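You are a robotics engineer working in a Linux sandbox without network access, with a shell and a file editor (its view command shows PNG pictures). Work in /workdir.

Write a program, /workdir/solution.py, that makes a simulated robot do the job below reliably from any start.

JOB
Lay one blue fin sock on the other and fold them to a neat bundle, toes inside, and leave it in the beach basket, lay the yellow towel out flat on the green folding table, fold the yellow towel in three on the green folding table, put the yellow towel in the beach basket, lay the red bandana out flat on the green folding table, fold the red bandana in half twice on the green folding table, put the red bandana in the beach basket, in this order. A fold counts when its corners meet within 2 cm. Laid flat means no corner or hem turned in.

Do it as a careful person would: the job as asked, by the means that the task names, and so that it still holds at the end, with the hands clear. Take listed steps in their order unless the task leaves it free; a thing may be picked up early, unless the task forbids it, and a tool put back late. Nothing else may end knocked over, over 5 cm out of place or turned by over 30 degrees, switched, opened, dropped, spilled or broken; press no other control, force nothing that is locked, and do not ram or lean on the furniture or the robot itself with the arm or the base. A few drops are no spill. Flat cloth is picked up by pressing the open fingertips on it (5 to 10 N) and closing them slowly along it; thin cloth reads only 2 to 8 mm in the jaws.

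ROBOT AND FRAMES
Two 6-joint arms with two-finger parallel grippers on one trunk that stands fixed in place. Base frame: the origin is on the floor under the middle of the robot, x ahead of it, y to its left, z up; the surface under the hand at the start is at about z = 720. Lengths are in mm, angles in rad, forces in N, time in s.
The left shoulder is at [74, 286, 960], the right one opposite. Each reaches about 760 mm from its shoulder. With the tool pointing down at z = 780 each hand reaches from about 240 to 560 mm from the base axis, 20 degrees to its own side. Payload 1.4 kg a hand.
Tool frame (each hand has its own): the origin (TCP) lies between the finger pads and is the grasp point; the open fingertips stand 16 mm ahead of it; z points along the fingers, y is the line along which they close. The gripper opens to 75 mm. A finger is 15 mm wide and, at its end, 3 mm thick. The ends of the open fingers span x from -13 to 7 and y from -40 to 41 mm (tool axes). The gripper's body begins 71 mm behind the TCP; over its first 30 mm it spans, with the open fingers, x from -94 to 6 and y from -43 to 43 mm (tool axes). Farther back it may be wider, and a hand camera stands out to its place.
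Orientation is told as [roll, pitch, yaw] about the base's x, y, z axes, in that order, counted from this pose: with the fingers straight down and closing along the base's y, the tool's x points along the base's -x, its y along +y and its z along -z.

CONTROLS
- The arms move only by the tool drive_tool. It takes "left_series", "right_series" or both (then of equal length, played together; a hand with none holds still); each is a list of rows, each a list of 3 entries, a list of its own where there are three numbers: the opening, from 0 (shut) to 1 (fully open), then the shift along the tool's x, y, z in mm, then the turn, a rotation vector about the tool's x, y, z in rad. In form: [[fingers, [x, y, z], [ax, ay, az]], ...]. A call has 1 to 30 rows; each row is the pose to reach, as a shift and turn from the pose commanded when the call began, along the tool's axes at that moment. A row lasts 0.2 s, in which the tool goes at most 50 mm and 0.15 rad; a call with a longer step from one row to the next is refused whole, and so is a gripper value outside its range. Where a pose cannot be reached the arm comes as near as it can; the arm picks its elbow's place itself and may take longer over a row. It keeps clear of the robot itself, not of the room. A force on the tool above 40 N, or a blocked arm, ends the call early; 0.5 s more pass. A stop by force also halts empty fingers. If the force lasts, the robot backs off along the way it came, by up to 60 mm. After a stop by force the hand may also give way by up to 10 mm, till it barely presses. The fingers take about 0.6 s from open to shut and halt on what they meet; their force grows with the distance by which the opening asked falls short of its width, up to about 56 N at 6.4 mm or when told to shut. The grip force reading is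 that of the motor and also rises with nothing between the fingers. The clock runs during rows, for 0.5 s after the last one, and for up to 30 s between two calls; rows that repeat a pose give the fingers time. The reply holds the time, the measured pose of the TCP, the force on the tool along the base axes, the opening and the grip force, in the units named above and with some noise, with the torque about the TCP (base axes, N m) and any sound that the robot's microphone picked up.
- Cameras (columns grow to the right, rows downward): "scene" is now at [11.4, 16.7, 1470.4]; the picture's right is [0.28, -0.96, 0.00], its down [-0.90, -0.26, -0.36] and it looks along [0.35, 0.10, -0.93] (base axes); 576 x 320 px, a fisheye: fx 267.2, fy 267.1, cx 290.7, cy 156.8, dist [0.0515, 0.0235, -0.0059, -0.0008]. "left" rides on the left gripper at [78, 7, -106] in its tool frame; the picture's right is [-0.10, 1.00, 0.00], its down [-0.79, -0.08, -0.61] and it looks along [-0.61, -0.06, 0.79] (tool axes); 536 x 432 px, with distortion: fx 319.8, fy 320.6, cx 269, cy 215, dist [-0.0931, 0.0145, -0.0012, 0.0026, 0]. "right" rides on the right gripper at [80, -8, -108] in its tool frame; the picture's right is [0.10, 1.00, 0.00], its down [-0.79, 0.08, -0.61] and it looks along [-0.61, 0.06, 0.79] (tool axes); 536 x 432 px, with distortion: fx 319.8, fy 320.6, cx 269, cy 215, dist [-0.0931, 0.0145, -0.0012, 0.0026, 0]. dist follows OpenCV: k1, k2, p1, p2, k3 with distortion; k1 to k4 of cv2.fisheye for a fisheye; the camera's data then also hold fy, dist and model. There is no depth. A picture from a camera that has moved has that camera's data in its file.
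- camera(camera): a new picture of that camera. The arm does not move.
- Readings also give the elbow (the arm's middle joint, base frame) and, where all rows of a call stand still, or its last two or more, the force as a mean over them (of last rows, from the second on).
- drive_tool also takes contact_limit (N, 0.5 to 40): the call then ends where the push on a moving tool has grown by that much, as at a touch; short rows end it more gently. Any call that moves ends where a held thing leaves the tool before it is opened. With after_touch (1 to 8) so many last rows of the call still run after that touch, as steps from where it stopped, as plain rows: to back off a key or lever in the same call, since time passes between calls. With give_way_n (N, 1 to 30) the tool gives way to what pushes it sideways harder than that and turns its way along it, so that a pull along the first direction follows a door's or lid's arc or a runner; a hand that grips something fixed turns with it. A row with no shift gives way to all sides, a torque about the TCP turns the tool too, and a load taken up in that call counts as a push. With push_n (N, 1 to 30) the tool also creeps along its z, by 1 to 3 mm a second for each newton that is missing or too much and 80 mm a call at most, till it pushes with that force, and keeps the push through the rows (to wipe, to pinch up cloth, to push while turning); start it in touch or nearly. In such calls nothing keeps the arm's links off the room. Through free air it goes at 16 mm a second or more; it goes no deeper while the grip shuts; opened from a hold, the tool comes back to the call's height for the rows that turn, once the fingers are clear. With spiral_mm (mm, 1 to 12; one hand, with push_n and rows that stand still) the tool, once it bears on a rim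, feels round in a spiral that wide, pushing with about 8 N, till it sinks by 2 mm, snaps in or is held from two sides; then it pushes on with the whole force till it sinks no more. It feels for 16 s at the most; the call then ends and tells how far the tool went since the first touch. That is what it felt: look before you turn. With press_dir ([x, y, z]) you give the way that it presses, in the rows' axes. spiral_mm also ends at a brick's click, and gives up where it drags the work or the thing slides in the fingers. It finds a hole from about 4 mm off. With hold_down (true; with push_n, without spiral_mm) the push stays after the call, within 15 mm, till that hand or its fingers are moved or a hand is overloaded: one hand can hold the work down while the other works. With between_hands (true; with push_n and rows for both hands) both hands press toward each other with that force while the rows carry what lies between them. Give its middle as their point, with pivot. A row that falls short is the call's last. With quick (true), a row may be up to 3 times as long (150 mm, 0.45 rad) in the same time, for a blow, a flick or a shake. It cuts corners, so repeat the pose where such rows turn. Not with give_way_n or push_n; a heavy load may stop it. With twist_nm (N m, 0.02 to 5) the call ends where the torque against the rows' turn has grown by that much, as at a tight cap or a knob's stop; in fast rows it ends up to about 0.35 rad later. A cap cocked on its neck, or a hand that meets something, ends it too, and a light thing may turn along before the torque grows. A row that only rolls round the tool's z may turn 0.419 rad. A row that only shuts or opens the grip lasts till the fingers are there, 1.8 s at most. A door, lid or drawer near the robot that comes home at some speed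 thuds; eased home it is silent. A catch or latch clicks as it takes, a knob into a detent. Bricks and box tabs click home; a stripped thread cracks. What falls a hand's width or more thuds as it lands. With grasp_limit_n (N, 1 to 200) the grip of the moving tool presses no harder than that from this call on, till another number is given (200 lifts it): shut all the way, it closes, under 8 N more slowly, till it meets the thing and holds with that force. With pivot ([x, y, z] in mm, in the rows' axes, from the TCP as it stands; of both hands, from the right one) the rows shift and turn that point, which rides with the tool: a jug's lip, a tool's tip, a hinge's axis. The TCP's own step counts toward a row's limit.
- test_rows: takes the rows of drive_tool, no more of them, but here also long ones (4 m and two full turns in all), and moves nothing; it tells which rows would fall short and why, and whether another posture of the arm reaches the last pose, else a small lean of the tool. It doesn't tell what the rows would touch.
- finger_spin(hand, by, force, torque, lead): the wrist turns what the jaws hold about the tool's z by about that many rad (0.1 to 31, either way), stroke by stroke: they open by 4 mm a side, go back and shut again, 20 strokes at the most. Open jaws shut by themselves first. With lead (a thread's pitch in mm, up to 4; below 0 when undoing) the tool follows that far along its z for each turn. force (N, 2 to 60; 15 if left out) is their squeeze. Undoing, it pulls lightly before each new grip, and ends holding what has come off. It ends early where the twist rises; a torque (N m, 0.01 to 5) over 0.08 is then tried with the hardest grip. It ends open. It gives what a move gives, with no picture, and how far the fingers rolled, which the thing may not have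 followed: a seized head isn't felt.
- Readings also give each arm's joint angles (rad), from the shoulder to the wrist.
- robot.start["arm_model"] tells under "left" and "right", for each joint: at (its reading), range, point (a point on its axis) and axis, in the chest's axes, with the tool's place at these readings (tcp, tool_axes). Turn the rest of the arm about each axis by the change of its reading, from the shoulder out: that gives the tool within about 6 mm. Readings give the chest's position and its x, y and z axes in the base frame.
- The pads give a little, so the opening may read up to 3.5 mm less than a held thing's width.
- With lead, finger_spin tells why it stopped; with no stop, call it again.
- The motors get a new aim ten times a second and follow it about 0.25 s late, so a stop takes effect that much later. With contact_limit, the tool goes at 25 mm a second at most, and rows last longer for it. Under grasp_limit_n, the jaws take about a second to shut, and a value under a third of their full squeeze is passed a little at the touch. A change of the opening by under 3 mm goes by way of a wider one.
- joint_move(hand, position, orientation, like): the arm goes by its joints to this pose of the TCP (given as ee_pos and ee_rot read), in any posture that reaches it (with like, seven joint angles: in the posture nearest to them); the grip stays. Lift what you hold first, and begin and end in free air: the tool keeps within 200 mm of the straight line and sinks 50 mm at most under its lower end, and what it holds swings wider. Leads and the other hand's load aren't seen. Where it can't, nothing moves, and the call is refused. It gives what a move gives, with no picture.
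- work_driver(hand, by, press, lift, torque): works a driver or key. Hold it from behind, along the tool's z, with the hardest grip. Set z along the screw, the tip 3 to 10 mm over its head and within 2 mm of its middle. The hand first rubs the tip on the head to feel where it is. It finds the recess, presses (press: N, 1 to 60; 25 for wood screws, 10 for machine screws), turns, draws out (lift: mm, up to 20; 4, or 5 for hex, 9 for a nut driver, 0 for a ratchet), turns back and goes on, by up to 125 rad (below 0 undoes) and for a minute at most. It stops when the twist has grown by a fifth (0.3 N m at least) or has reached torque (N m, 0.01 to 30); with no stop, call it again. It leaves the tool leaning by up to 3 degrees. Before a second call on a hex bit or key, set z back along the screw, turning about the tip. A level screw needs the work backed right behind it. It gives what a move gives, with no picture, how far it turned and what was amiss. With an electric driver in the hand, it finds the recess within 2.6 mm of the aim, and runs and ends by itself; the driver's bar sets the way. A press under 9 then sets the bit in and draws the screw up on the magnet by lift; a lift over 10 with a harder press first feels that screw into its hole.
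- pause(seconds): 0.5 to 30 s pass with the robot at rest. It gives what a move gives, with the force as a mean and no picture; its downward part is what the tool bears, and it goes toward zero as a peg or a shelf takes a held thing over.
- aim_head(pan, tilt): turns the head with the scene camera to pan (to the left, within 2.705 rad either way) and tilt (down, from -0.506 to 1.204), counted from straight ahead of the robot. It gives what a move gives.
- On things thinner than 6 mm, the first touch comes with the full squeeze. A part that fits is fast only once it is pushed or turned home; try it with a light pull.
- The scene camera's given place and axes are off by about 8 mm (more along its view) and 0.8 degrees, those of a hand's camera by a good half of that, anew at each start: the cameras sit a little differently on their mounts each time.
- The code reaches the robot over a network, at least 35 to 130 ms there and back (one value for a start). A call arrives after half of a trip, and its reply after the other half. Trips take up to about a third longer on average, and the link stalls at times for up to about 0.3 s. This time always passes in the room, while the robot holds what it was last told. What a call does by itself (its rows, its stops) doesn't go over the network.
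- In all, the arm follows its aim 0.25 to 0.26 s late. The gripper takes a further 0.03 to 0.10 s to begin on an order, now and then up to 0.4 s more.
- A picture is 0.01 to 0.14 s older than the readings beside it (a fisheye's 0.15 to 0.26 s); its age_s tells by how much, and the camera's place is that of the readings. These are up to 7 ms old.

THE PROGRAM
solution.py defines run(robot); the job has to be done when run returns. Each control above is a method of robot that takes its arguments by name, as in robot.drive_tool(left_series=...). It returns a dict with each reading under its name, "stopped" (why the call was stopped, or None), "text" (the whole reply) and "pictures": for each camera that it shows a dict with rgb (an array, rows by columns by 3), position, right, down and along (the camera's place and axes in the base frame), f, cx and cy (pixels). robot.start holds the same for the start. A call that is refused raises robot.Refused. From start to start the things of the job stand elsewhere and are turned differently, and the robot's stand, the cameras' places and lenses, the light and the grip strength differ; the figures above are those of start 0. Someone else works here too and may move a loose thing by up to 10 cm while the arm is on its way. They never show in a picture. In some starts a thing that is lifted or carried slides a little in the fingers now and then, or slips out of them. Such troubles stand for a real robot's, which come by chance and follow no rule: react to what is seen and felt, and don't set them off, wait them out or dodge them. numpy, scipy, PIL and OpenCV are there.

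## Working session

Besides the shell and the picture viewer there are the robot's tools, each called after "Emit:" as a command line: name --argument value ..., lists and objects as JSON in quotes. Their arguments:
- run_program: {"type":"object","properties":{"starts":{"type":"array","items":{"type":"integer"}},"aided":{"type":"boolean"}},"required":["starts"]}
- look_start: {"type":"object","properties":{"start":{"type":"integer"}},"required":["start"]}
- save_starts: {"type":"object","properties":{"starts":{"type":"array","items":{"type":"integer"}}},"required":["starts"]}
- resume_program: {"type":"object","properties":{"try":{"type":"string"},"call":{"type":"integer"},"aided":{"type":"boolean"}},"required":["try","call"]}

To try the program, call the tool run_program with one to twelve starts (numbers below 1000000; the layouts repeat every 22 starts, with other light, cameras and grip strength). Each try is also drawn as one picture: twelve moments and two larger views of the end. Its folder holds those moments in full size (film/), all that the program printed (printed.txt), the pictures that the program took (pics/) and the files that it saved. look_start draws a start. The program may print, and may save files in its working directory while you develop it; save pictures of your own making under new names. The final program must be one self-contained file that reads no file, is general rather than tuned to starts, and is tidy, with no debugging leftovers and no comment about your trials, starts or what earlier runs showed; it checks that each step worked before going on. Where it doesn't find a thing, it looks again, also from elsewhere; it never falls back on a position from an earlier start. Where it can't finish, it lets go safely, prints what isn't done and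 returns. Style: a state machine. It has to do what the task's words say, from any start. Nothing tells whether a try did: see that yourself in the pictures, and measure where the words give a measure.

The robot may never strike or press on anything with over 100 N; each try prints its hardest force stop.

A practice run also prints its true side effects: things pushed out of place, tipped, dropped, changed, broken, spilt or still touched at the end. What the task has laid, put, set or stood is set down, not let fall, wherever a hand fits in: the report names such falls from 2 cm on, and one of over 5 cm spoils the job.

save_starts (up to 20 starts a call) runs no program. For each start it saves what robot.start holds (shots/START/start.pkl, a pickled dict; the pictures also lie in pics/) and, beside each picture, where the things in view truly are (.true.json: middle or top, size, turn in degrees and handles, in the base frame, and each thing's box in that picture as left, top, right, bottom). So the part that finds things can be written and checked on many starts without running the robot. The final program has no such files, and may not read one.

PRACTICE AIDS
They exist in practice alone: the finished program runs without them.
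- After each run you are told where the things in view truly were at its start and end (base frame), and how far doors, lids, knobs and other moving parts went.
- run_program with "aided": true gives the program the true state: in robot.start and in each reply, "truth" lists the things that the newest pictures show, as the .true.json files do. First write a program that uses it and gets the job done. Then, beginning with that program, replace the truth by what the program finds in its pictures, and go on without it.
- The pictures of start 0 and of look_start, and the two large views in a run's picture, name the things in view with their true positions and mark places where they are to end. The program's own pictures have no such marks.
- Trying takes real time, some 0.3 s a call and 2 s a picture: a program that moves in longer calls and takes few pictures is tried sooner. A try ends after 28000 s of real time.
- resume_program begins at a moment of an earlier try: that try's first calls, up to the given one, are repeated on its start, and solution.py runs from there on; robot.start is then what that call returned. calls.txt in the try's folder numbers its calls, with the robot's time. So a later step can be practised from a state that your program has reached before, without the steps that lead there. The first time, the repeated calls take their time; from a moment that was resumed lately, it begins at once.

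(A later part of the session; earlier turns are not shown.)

```bash
cd /workdir && ls && wc -l src/*.py dev/*.py && cat src/a_geometry.py
```

```text
dev
pics
runs
shots
solution.py
src
start0
tmp
   180 src/a_geometry.py
   246 src/b_vision.py
   207 src/c_rig.py
    98 src/d_calib.py
   240 src/e_bench.py
    23 src/f_socks.py
    10 dev/build.py
    46 dev/cam.py
    24 dev/common.py
    72 dev/core.py
    57 dev/debug.py
     5 dev/ed.py
    65 dev/exp1.py
    49 dev/exp2.py
    34 dev/probe1.py
    47 dev/probe2.py
  1004 dev/prog.py
    13 dev/sheet.py
  2420 total
import copy
import itertools
import math

import cv2
import numpy as np
from scipy import ndimage, optimize
from scipy.spatial import cKDTree
from scipy.spatial.transform import Rotation
from debug import note, show  # dbg

TABLE_Z = 720.0
SHOULDER_Z = 960.0
JAW = 75.0
HANDS = ("left", "right")
SIDE = {"left": 1.0, "right": -1.0}
OTHER = {"left": "right", "right": "left"}
ARM_BASE = {hand: np.array([60.0, 300.0 * SIDE[hand]]) for hand in HANDS}
UPPER_ARM, FOREARM, WRIST_LINK, ELBOW_CRANK = 264.0, 252.3, 74.0, 0.2403
WRIST_TO_TCP = np.array([44.1, 0.0, 166.4])
TCP_TO_TIP = np.array([4.0, 0.0, 16.0])
FINGERS_DOWN = np.diag([-1.0, 1.0, -1.0])
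UP = np.array([0.0, 0.0, 1.0])
PLATE_FRONT = 152.0

# A pose is an array: the fingertips' place, the tool's yaw, tilt and roll, and the jaws' gap.
X, Y, Z, YAW, TILT, ROLL, GAP = range(7)


class Setback(Exception):
    """A step did not work out; the state machine looks again and carries on from what it sees."""


# ---------------------------------------------------------------- geometry

def unit(v):
    v = np.asarray(v, float)
    return v / np.maximum(np.linalg.norm(v, axis=-1, keepdims=True), 1e-9)


def dist(a, b):
    return np.linalg.norm(np.asarray(a, float) - np.asarray(b, float), axis=-1)


def heading(v):
    return math.atan2(v[1], v[0])


def direction(angle):
    return np.array([math.cos(angle), math.sin(angle)])


def perp(v):
    v = np.asarray(v, float)
    return np.stack([-v[..., 1], v[..., 0]], -1)


def turned(v, angle):
    return np.asarray(v, float) * math.cos(angle) + perp(v) * math.sin(angle)


def wrap(angle, period=2 * math.pi):
    return (angle + period / 2) % period - period / 2


def spin(rotvec):
    return cv2.Rodrigues(np.asarray(rotvec, float))[0]


# ---------------------------------------------------------------- arm model

def tool_axes(pose):
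    """Axes of a tool whose fingers lean by the pose's tilt toward its yaw."""
    cy, sy, ct, st, cr, sr = (f(a) for a in pose[YAW:GAP] for f in (math.cos, math.sin))
    turn = np.array([[cy, -sy, 0], [sy, cy, 0], [0, 0, 1]])
    bank = np.array([[1, 0, 0], [0, cr, -sr], [0, sr, cr]])
    lean = np.array([[ct, 0, -st], [0, 1, 0], [st, 0, ct]])
    return turn @ bank @ lean @ FINGERS_DOWN


def solve_arm(hand, pose):
    """Joint angles (signed as on the right arm) for a pose, and the reach to spare in mm."""
    axes = tool_axes(pose)
    x, y, z = axes.T
    wrist = pose[:3] - axes @ (WRIST_TO_TCP + TCP_TO_TIP)
    q1 = heading(wrist[:2] - ARM_BASE[hand])
    out = np.array([math.cos(q1), math.sin(q1), 0.0])
    pitch = math.atan2(z @ out, z[2]) % (2 * math.pi)
    q5 = math.asin(max(-1.0, min(1.0, z[1] * out[0] - z[0] * out[1])))
    hinge = out * math.cos(pitch) - UP * math.sin(pitch)
    q6 = math.atan2(-(hinge @ y), hinge @ x)
    r = math.hypot(*(wrist[:2] - ARM_BASE[hand])) - 20.0 - WRIST_LINK * math.sin(pitch)
    h = wrist[2] - SHOULDER_Z - WRIST_LINK * math.cos(pitch)
    span = math.hypot(r, h)
    cosine = (span**2 - UPPER_ARM**2 - FOREARM**2) / (2 * UPPER_ARM * FOREARM)
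    bend = math.acos(max(-1.0, min(1.0, cosine)))
    q2 = math.atan2(r, h) - math.atan2(FOREARM * math.sin(bend), UPPER_ARM + FOREARM * math.cos(bend))
    q3 = bend + ELBOW_CRANK
    return np.array([q1, q2, q3, pitch - q2 - q3, q5, q6]), UPPER_ARM + FOREARM - span


def arm_frames(hand, q):
    """The chain shoulder, elbow, wrist pitch joint, wrist, TCP, and the tool's axes."""
    out = np.array([math.cos(q[0]), math.sin(q[0]), 0.0])
    across = np.array([-out[1], out[0], 0.0])

    def link(angle):
        return out * math.sin(angle) + UP * math.cos(angle)

    pitch = q[1] + q[2] + q[3]
    shoulder = np.array([*ARM_BASE[hand], SHOULDER_Z]) + 20.0 * out
    elbow = shoulder + UPPER_ARM * link(q[1])
    knuckle = elbow + FOREARM * link(q[1] + q[2] - ELBOW_CRANK)
    wrist = knuckle + WRIST_LINK * link(pitch)
    hinge = link(pitch + math.pi / 2)
    z = link(pitch) * math.cos(q[4]) + across * math.sin(q[4])
    side = across * math.cos(q[4]) - link(pitch) * math.sin(q[4])
    x = hinge * math.cos(q[5]) + side * math.sin(q[5])
    y = side * math.cos(q[5]) - hinge * math.sin(q[5])
    axes = np.array([x, y, z]).T
    return np.array([shoulder, elbow, knuckle, wrist, wrist + axes @ WRIST_TO_TCP]), axes


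# Balls (x, y, z, radius) in the tool frame that cover the fingers, the gripper and its camera.
TOOL_BALLS = np.array([[-8, 0, -20, 14], [-25, 0, -50, 28], [-44, 26, -85, 40], [-44, -26, -85, 40],
                       [-44, 0, -130, 36], [20, 0, -115, 18], [85, 0, -116, 28]], float)


def arm_balls(hand, q):
    """Balls (x, y, z, radius) that cover the arm; those of the tool come first."""
    chain, axes = arm_frames(hand, q)
    tool = np.column_stack([chain[4] + TOOL_BALLS[:, :3] @ axes.T, TOOL_BALLS[:, 3]])
    links = np.vstack([chain[3], np.linspace(chain[2], chain[1], 7), np.linspace(chain[1], chain[0], 7)[1:]])
    return np.vstack([tool, np.column_stack([links, np.full(len(links), 46.0)])])


def within_reach(hand, pose, spare=12.0):
    """Whether the arm takes this pose clear of its joint stops, its own plate and the table."""
    q, left_over = solve_arm(hand, pose)
    if left_over < spare or not (abs(q[0]) < 2.3 and -1.2 < q[1] < 1.95 and q[2] < 2.92
                                 and abs(q[3]) < 1.42 and abs(q[4]) < 1.3 and abs(q[5]) < 1.95):
        return False
    balls = arm_balls(hand, q)[1:len(TOOL_BALLS) + 2]
    plate = np.clip(balls[:, :3], [-100, -410, 0], [PLATE_FRONT, 410, 895])
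    return bool((dist(balls[:, :3], plate) > balls[:, 3] + 14).all()
                and (balls[1:, 2] - balls[1:, 3] > TABLE_Z + 8).all())


def arms_gap(left, right):
    """The distance between the two arms at these poses."""
    a, b = (arm_balls(hand, solve_arm(hand, pose)[0]) for hand, pose in zip(HANDS, (left, right)))
    return float((dist(a[:, None, :3], b[None, :, :3]) - a[:, None, 3] - b[None, :, 3]).min())


def outward(hand, xy):
    """The heading from the arm's base to a point."""
    return heading(np.asarray(xy[:2], float) - ARM_BASE[hand])


def stance(hand, xy, height, yaw=None, tilt=0.0, gap=0.0, max_tilt=2.1, min_tilt=-0.4, spare=16.0):
    """The pose at this height over the table that leans most nearly by tilt; None if there is none."""
    yaw = outward(hand, xy) if yaw is None else yaw
    leans = tilt + 0.04 * np.array(sorted(range(-30, 54), key=abs))
    for lean in leans[(leans <= max(max_tilt, tilt)) & (leans >= min(min_tilt, tilt))]:
        pose = np.array([xy[0], xy[1], TABLE_Z + height, yaw, lean, 0.0, gap])
        if within_reach(hand, pose, spare):
            return pose
    return None


def altered(pose, xy=None, height=None, gap=None, rise=0.0):
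    pose = np.array(pose, float)
    if xy is not None:
        pose[:2] = xy
    if height is not None:
        pose[Z] = TABLE_Z + height
    if gap is not None:
        pose[GAP] = gap
    pose[Z] += rise
    return pose
```

```bash
cd /workdir && cat src/b_vision.py src/c_rig.py
```

```text
# ---------------------------------------------------------------- pictures

TABLE_COLOUR = np.array([0.68, 1.0, 0.85], np.float32)


def disc(radius):
    size = 2 * max(1, int(round(radius))) + 1
    return cv2.getStructuringElement(cv2.MORPH_ELLIPSE, (size, size))


def grown(mask, radius):
    return cv2.dilate(mask.astype(np.uint8), disc(radius)) > 0


def shrunk(mask, radius):
    return cv2.erode(mask.astype(np.uint8), disc(radius)) > 0


def pieces(mask, least):
    """The connected parts of a mask with at least so many pixels, largest first."""
    count, labels, stats, _ = cv2.connectedComponentsWithStats(mask.astype(np.uint8))
    order = sorted(range(1, count), key=lambda i: -stats[i, cv2.CC_STAT_AREA])
    return [labels == i for i in order if stats[i, cv2.CC_STAT_AREA] >= least]


def coloured(image, name):
    """Which pixels have this colour, in an image scaled so that the table shows as TABLE_COLOUR."""
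    r, g, b = image[..., 0], image[..., 1], image[..., 2]
    if name == "green":
        return (g > 1.14 * r) & (g < 2.3 * r + 0.05) & (b < 1.03 * g) & (b > 0.62 * g) & (g > 0.22)
    if name == "blue":
        return (b > 1.3 * g + 0.03) & (b > 1.8 * r + 0.05)
    if name == "yellow":
        return (r > 0.92 * g) & (r < 1.55 * g) & (b < 0.66 * g - 0.03) & (g > 0.25)
    if name == "red":
        return (r > 1.55 * g + 0.04) & (r > 1.6 * b + 0.04) & (b > 0.62 * g - 0.04)
    if name == "white":
        return (r > 0.9 * g) & (r > 0.9 * b) & (r > 0.85)
    if name == "tan":
        return (r > 1.0 * g) & (r < 1.8 * g) & (b < 0.75 * g) & (g > 0.1)
    return (image.max(-1) < 0.55) & (image.max(-1) - image.min(-1) < 0.09)


class View:
    """One picture with the model of the camera that took it."""

    def __init__(self, picture):
        self.rgb = np.ascontiguousarray(picture["rgb"], dtype=np.uint8)
        self.origin = np.array(picture["position"], float)
        self.axes = np.array([picture[k] for k in ("right", "down", "along")], float).T
        self.focal = np.array([picture["f"], picture.get("fy", picture["f"])], float)
        self.centre = np.array([picture["cx"], picture["cy"]], float)
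        self.fisheye = picture.get("model") == "fisheye"
        self.lens = np.array(picture.get("dist", np.zeros(5)), float)
        self.image = None
        self.hidden = np.zeros(self.rgb.shape[:2], bool)

    def balance(self, fallback):
        """Scales the colours by those of the table, and returns the table's colour."""
        rows, cols = np.mgrid[2:self.rgb.shape[0]:6, 2:self.rgb.shape[1]:6].reshape(2, -1)
        x, y = self.on_plane(np.column_stack([cols, rows]), TABLE_Z).T
        samples = self.rgb[rows, cols].astype(np.float32)
        r, g, b = samples.T
        table = ((g > 1.17 * r) & (g < 2.1 * r) & (b < 1.12 * g) & (b > 0.65 * g) & (g > 40)
                 & (x > 150) & (x < 850) & (abs(y) < 700))
        colour = np.median(samples[table], axis=0) if table.sum() > 120 else fallback
        self.image = self.rgb.astype(np.float32) * (TABLE_COLOUR / colour).astype(np.float32)
        return colour

    def remounted(self, mount):
        """This view with the camera shifted (mm) and turned (mrad) along its own axes."""
        view = copy.copy(self)
        view.origin = self.origin + self.axes @ mount[:3]
        view.axes = self.axes @ spin(mount[3:] / 1000)
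        return view

    def pixels(self, points):
        """Where points of the base frame show; far outside the picture if they do not."""
        local = (np.asarray(points, float) - self.origin) @ self.axes
        x, y, z = local[..., 0], local[..., 1], local[..., 2]
        k = self.lens
        if self.fisheye:
            r = np.maximum(np.hypot(x, y), 1e-9)
            t = np.arctan2(r, z)
            t2 = t * t
            scale = t * (1 + t2 * (k[0] + t2 * (k[1] + t2 * (k[2] + t2 * k[3])))) / r
            u, v, seen = x * scale, y * scale, t < 1.45
        else:
            depth = np.maximum(z, 1e-3)
            x, y = x / depth, y / depth
            r2 = np.minimum(x * x + y * y, 4.0)
            scale = 1 + r2 * (k[0] + r2 * (k[1] + r2 * k[4]))
            u = x * scale + 2 * k[2] * x * y + k[3] * (r2 + 2 * x * x)
            v = y * scale + k[2] * (r2 + 2 * y * y) + 2 * k[3] * x * y
            seen = r2 < 2.2
        return np.where(seen[..., None], np.stack([u, v], -1) * self.focal + self.centre, -1e4)

    def rays(self, pixels):
        pixels = np.asarray(pixels, float).reshape(-1, 1, 2)
        matrix = np.array([[self.focal[0], 0, self.centre[0]], [0, self.focal[1], self.centre[1]], [0, 0, 1]])
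        undistort = cv2.fisheye.undistortPoints if self.fisheye else cv2.undistortPoints
        flat = undistort(pixels, matrix, self.lens).reshape(-1, 2)
        return np.column_stack([flat, np.ones(len(flat))]) @ self.axes.T

    def on_plane(self, pixels, z):
        rays = self.rays(pixels)
        return self.origin[:2] + rays[:, :2] * ((z - self.origin[2]) / np.minimum(rays[:, 2:], -1e-3))


class Chart:
    """A view redrawn as seen from straight above: columns run along x, rows along y."""

    def __init__(self, view, low, high, step, height=3.0):
        self.low, self.step = np.array(low, float), step
        xs, ys = (np.arange(low[i], high[i], step) for i in range(2))
        self.grid = np.stack(np.meshgrid(xs, ys), -1)
        level = np.full(self.grid.shape[:2] + (1,), TABLE_Z + height)
        where = view.pixels(np.concatenate([self.grid, level], -1)).astype(np.float32)
        self.image = cv2.remap(view.image, where, None, cv2.INTER_LINEAR)
        self.seen = cv2.remap((~view.hidden).astype(np.float32), where, None, cv2.INTER_LINEAR) > 0.99

    def complete_with(self, other):
        fresh = other.seen & ~self.seen
        self.image[fresh] = other.image[fresh]
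        self.seen |= fresh

    def mask(self, colour):
        return coloured(self.image, colour) & self.seen

    def cells(self, xy):
        return (np.asarray(xy, float) - self.low) / self.step

    def at(self, layer, xy):
        """The values of a layer of this chart at points of the table."""
        cells = np.round(self.cells(xy)).astype(int)
        return layer[np.clip(cells[..., 1], 0, layer.shape[0] - 1), np.clip(cells[..., 0], 0, layer.shape[1] - 1)]

    def polygon(self, corners):
        layer = np.zeros(self.seen.shape, np.uint8)
        cv2.fillPoly(layer, [np.round(self.cells(corners)).astype(np.int32)], 1)
        return layer > 0

    def depth(self, mask):
        """How many mm each cell lies inside the mask."""
        return cv2.distanceTransform(mask.astype(np.uint8), cv2.DIST_L2, 5) * self.step

    def patches(self, colour, least, within=None):
        """The pieces of cloth of this colour, with their white pattern, from an area of least mm2 on."""
        allowed = self.seen if within is None else within
        mask = self.mask(colour) & allowed
        if colour != "blue":
            core = grown(shrunk(mask, 2 / self.step), 2 / self.step)
            mask = core | (self.mask("white") & allowed & grown(core, 26 / self.step))
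            bridged = shrunk(grown(mask, 9 / self.step), 9 / self.step)
            mask |= bridged & ~self.mask("green") & self.seen
        mask = grown(shrunk(mask, 2 / self.step), 2 / self.step)
        found = [ndimage.binary_fill_holes(part) for part in pieces(mask, least / self.step**2)]
        return [Patch(self, part) for part in found if (part & self.mask(colour)).sum() > 0.3 * part.sum()]


class Patch:
    """The outline of a thing on a chart: points counter-clockwise, 2 mm apart."""

    SPACING = 2.0

    def __init__(self, chart, mask):
        self.chart, self.mask = chart, mask
        self.area = mask.sum() * chart.step**2
        self.centre = chart.grid[mask].mean(0)
        contour = max(cv2.findContours(mask.astype(np.uint8), cv2.RETR_EXTERNAL, cv2.CHAIN_APPROX_NONE)[0], key=len)
        ring = contour[:, 0].astype(float)[::1 if cv2.contourArea(contour, True) > 0 else -1]
        ring = ndimage.gaussian_filter1d(chart.low + chart.step * ring, 1.0, axis=0, mode="wrap")
        ring = np.vstack([ring, ring[:1]])
        run = np.r_[0, np.cumsum(dist(ring[1:], ring[:-1]))]
        marks = np.linspace(0, run[-1], max(8, int(run[-1] / self.SPACING)), endpoint=False)
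        ring = np.column_stack([np.interp(marks, run, ring[:, i]) for i in range(2)])
        self.normals = -perp(unit(np.roll(ring, -2, 0) - np.roll(ring, 2, 0)))
        self.outline = ring + 0.5 * chart.step * self.normals
        self.real = chart.at(shrunk(chart.seen, 3 / chart.step + 1), self.outline)
        inner = (self.outline > chart.low + 4) & (self.outline < chart.grid[-1, -1] - 4)
        self.real &= inner.all(1)

    def farthest(self, way):
        return self.outline[np.argmax(self.outline @ way)]

    def corners(self, leg=34.0, widest=2.3):
        """The places where the outline comes to a point."""
        ring, count = self.outline, len(self.outline)
        k = int(leg / self.SPACING)
        before, after = unit(ring - np.roll(ring, k, 0)), unit(np.roll(ring, -k, 0) - ring)
        turn = np.arctan2((perp(before) * after).sum(1), (before * after).sum(1))
        peaks = (turn == ndimage.maximum_filter1d(turn, k, mode="wrap")) & (turn > math.pi - widest)
        peaks &= ndimage.minimum_filter1d(self.real, k, mode="wrap")
        return [Corner(*(ring[(i + way * np.arange(count // 2)) % count] for way in (1, -1)), k)
                for i in np.nonzero(peaks)[0] if count > 4 * k]


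class Corner:
    """A point of an outline, with the two straight edges that leave it."""

    def __init__(self, onward, backward, k):
        self.edges, self.lengths, anchors, self.crook = [], [], [], 0.0
        for side in (onward, backward):
            leg = side[3:k + 1]
            way = np.linalg.eigh(np.cov(leg.T))[1][:, 1]
            way = way * np.sign(way @ (leg[-1] - leg[0]))
            off = abs((side - leg.mean(0)) @ perp(way))
            strays = np.nonzero(off[k:] > 3 + 0.16 * np.arange(len(off) - k))[0]
            self.edges.append(way)
            self.lengths.append(Patch.SPACING * (k + strays[0] if len(strays) else len(side)))
            self.crook = max(self.crook, off[3:k + 1].max())
            anchors.append(leg.mean(0))
        self.angle = math.acos(np.clip(self.edges[0] @ self.edges[1], -1, 1))
        self.inward = unit(self.edges[0] + self.edges[1])
        normals = perp(self.edges)
        meet = np.linalg.lstsq(normals, (normals * anchors).sum(1), rcond=None)[0]
        self.blunt = float(dist(meet, onward[0]))
        self.point = meet if self.blunt < 7 else onward[0]

    def squareness(self):
        """How much this looks like one of the cloth's own corners lying free, from 0 to 1."""
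        flaws = (self.angle - math.pi / 2) / 0.3, self.crook / 2.5, self.blunt / 9
        return math.exp(-0.5 * sum(flaw**2 for flaw in flaws))


class Rect:
    """A rectangle on the table: its middle, the heading of its first side, and its two sizes."""

    def __init__(self, centre, angle, size):
        self.centre, self.angle, self.size = np.array(centre, float), angle, np.array(size, float)
        self.axes = np.array([direction(angle), perp(direction(angle))])

    @classmethod
    def around(cls, points):
        """The smallest rectangle round the points, its first side the one nearer to the x axis."""
        centre, size, degrees = cv2.minAreaRect(np.asarray(points, np.float32))
        quarter = round(degrees / 90)
        return cls(centre, math.radians(degrees - 90 * quarter), size[::-1] if quarter % 2 else size)

    def corners(self, margin=0.0):
        signs = np.array([[-1, -1], [1, -1], [1, 1], [-1, 1]])
        return self.centre + (signs * (self.size / 2 + margin)) @ self.axes

    def inside(self, xy):
        """How far points lie inside; negative outside."""
        return (self.size / 2 - abs((np.asarray(xy, float) - self.centre) @ self.axes.T)).min(-1)
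# ---------------------------------------------------------------- the robot

ROW_TIME = 0.2
HEAD_TILT = 1.1


def true_frame(hand, joints, errors):
    """The TCP and tool axes of an arm with these errors: six joint offsets (mrad), a base shift (mm)."""
    chain, axes = arm_frames(hand, joints + errors[:6] / 1000)
    return chain[4] + errors[6:], axes


class Arm:
    """What is known of one arm: its command, its readings and its calibration."""

    def __init__(self, hand, reply):
        self.hand = hand
        self.errors = np.zeros(9)
        self.anchored = False
        self.read(reply)
        self.resync()

    def read(self, reply):
        q = np.array(reply[self.hand + "_joint angles"], float)[[0, 1, 3, 4, 5, 6]]
        q[4] = math.pi / 2 - q[4]
        self.joints = q * np.where([1, 0, 0, 0, 1, 1], -SIDE[self.hand], 1.0)
        self.width = float(reply[self.hand + "_width"])
        self.force = np.array(reply[self.hand + "_force"], float)

    def frame(self):
        """The true TCP and tool axes, as far as they are known."""
        return true_frame(self.hand, self.joints, self.errors)

    def tip(self):
        tcp, axes = self.frame()
        return tcp + axes @ TCP_TO_TIP

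    def resync(self, gap=None):
        """Takes the measured pose for the commanded one."""
        chain, axes = arm_frames(self.hand, self.joints)
        self.sent = chain[4], axes
        yaw, roll, pitch = Rotation.from_matrix(self.frame()[1] @ FINGERS_DOWN).as_euler("ZXY")
        self.pose = np.array([*self.tip(), yaw, -pitch, roll, self.width if gap is None else gap])

    def joints_for(self, pose):
        return solve_arm(self.hand, pose - np.r_[self.errors[6:], np.zeros(4)])[0] - self.errors[:6] / 1000

    def command_for(self, pose):
        """The TCP and tool axes to command so that the hand truly takes this pose."""
        chain, axes = arm_frames(self.hand, self.joints_for(pose))
        return chain[4], axes

    def leaned_into_reach(self, pose):
        """The pose, tilted as little as is needed to keep the arm off its limits."""
        for change in sorted(np.arange(-0.4, 1.2, 0.02), key=abs):
            trial = pose + change * np.eye(7)[TILT]
            q = self.joints_for(trial)
            if q[2] > ELBOW_CRANK + 0.3 and abs(q[3]) < 1.5:
                return trial
        raise Setback(f"the {self.hand} arm cannot reach {np.round(pose[:3])}")

    def row_for(self, pose):
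        (origin, start), (tcp, axes) = self.sent, self.command_for(pose)
        return [float(np.clip(pose[GAP] / JAW, 0, 1)), (start.T @ (tcp - origin)).tolist(),
                Rotation.from_matrix(start.T @ axes).as_rotvec().tolist()]


def hand_view(view, hand, joints, errors, mount):
    """A hand camera's view, put where an arm with these errors really holds it."""
    (read, read_axes), (true, true_axes) = arm_frames(hand, joints), true_frame(hand, joints, errors)
    view = view.remounted(mount)
    turn = true_axes @ read_axes.T
    view.origin, view.axes = true + turn @ (view.origin - read[4]), turn @ view.axes
    return view


class Rig:
    """Moves the arms by poses of the base frame and takes calibrated pictures."""

    def __init__(self, robot):
        self.robot = robot
        self.arms = {hand: Arm(hand, robot.start) for hand in HANDS}
        self.mounts = {name: np.zeros(6) for name in ("scene",) + HANDS}
        self.table_colours = {name: np.array([90.0, 132.0, 112.0]) for name in self.mounts}
        self.pan = None

    def pose(self, hand):
        return self.arms[hand].pose.copy()

    def read(self, reply):
        for arm in self.arms.values():
            arm.read(reply)
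        return reply

    def wait(self, seconds):
        self.read(self.robot.pause(seconds=seconds))

    def move(self, paths, speed=210.0, turn_rate=0.6, quick=False):
        """Takes the hands through their lists of poses together, starting and stopping gently."""
        paths = {hand: np.atleast_2d(np.array(path, float)) for hand, path in paths.items()}
        legs = max(len(path) for path in paths.values())
        paths = {hand: np.vstack([self.pose(hand), path] + [path[-1]] * (legs - len(path)))
                 for hand, path in paths.items()}
        steps = np.array([np.diff(path, axis=0) for path in paths.values()])
        spans = np.maximum.reduce([np.linalg.norm(steps[..., :3], axis=-1) / speed,
                                   np.linalg.norm(steps[..., YAW:GAP], axis=-1) / turn_rate,
                                   abs(steps[..., GAP]) / min(speed, 110.0)]).max(0)
        clock = np.r_[0, np.cumsum(np.maximum(spans, 1e-3))]
        count = math.ceil(clock[-1] / ROW_TIME)
        limit = 3.0 if quick else 1.0
        while True:
            pace = np.r_[0.5, np.ones(count - 1), 0.5] if count > 1 else np.ones(1)
            times = clock[-1] * np.cumsum(pace) / pace.sum()
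            poses = {hand: [self.arms[hand].leaned_into_reach(np.array([np.interp(t, clock, c) for c in path.T]))
                            for t in times] for hand, path in paths.items()}
            excess = max(self.longest_step(hand, poses[hand]) for hand in poses) / limit
            if excess < 1:
                break
            if count > 150:
                raise Setback("the way is not smooth enough to follow")
            count = math.ceil(count * min(excess, 1.5))
        calls = math.ceil(len(times) / 30)
        for part in np.array_split(np.arange(len(times)), calls):
            self.play({hand: [poses[hand][i] for i in part] for hand in poses}, quick)

    def longest_step(self, hand, poses):
        """The longest step between these poses, as a share of what one row may take."""
        arm = self.arms[hand]
        frames = [arm.sent] + [arm.command_for(pose) for pose in poses]
        return max(max(dist(a[0], b[0]) / 49.0, np.linalg.norm(cv2.Rodrigues(a[1].T @ b[1])[0]) / 0.14)
                   for a, b in zip(frames, frames[1:]))

    def play(self, poses, quick=False):
        rows = {hand + "_series": [self.arms[hand].row_for(pose) for pose in poses[hand]] for hand in poses}
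        try:
            reply = self.read(self.robot.drive_tool(**rows, **({"quick": True} if quick else {})))
        except self.robot.Refused as refusal:
            raise Setback(f"a move was refused: {refusal}") from None
        trouble = reply["stopped"] or ("out of reach" if "out of reach" in reply["text"] else None)
        for hand, path in poses.items():
            arm = self.arms[hand]
            arm.pose, arm.sent = path[-1], arm.command_for(path[-1])
            if trouble:
                arm.resync(path[-1][GAP])
                arm.anchored = False
            note("   ", hand[0], np.round(path[-1], 2), "off", np.round(arm.tip() - path[-1][:3]), "F", arm.force, "w", arm.width, level=2)  # dbg
        if trouble:
            raise Setback(f"a move fell short: {trouble}")

    def anchor(self, hand):
        """Commands the present pose outright, since rows only ever count from the last command."""
        arm = self.arms[hand]
        if not arm.anchored:
            tcp, axes = arm.sent
            angles = Rotation.from_matrix(axes @ FINGERS_DOWN).as_euler("xyz")
            try:
                self.read(self.robot.joint_move(hand=hand, position=tcp.tolist(), orientation=angles.tolist()))
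                arm.anchored = True
            except self.robot.Refused:
                arm.resync(arm.pose[GAP])
            note("anchor", hand, arm.anchored, arm.tip() - arm.pose[:3])  # dbg

    def snapshot(self, camera):
        """A picture with the camera's place as the robot tells it."""
        view = View(self.robot.camera(camera=camera)["pictures"][camera])
        self.table_colours[camera] = view.balance(self.table_colours[camera])
        return view

    def look_from_head(self, pan=0.0):
        if pan != self.pan:
            self.read(self.robot.aim_head(pan=pan, tilt=HEAD_TILT))
            self.pan = pan
        self.wait(0.5)
        view = self.snapshot("scene").remounted(self.mounts["scene"])
        layer = np.zeros(view.hidden.shape, np.uint8)
        for hand, arm in self.arms.items():
            balls = arm_balls(hand, arm.joints + arm.errors[:6] / 1000) + np.r_[arm.errors[6:], 0]
            balls[:2, 3] += arm.width / 2
            for ball, (u, v) in zip(balls, view.pixels(balls[:, :3])):
                radius = 1.15 * view.focal[0] * ball[3] / dist(ball[:3], view.origin)
                cv2.circle(layer, (int(u), int(v)), int(radius), 1, -1)
        front = np.linspace([PLATE_FRONT + 4, -412, 895], [PLATE_FRONT + 4, 412, 895], 12)
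        plate = view.pixels(np.vstack([front, front[::-1] - [200, 0, 0]]))
        cv2.fillPoly(layer, [plate[plate[:, 0] > -1e3].astype(np.int32)], 1)
        view.hidden = layer > 0
        return view

    def look_from_hand(self, hand):
        arm = self.arms[hand]
        view = hand_view(self.snapshot(hand), hand, arm.joints, arm.errors, self.mounts[hand])
        view.hidden = gripper_mask(view, *arm.frame(), arm.width)
        return view


def gripper_mask(view, tcp, axes, width):
    """The pixels of a hand camera's picture that show its own gripper."""
    layer = np.zeros(view.hidden.shape, np.uint8)
    finger = np.array([[9, -2, 18], [9, 6, 18], [-14, -2, 16], [-14, 12, 8], [-75, -2, -70],
                       [-75, 42, -70], [-12, 42, -70], [-12, -2, -70]], float)
    solids = [(finger + [0, width / 2, 0]) * [1, side, 1] for side in (-1, 1)]
    solids.append(np.array(list(itertools.product((-96, 6), (-56, 56), (-62, -75))), float))
    for solid in solids:
        corners = view.pixels(tcp + solid @ axes.T)
        cv2.fillConvexPoly(layer, cv2.convexHull(corners[corners[:, 0] > -1e3].astype(np.int32)), 1)
    plain = np.any([coloured(view.image, name) for name in ("green", "blue", "yellow", "red")], axis=0)
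    plain = grown(shrunk(plain | (view.image.min(-1) > 0.95), 2), 2)
    return grown((grown(layer, 14) & ~plain) | shrunk(layer, 35), 2)
```

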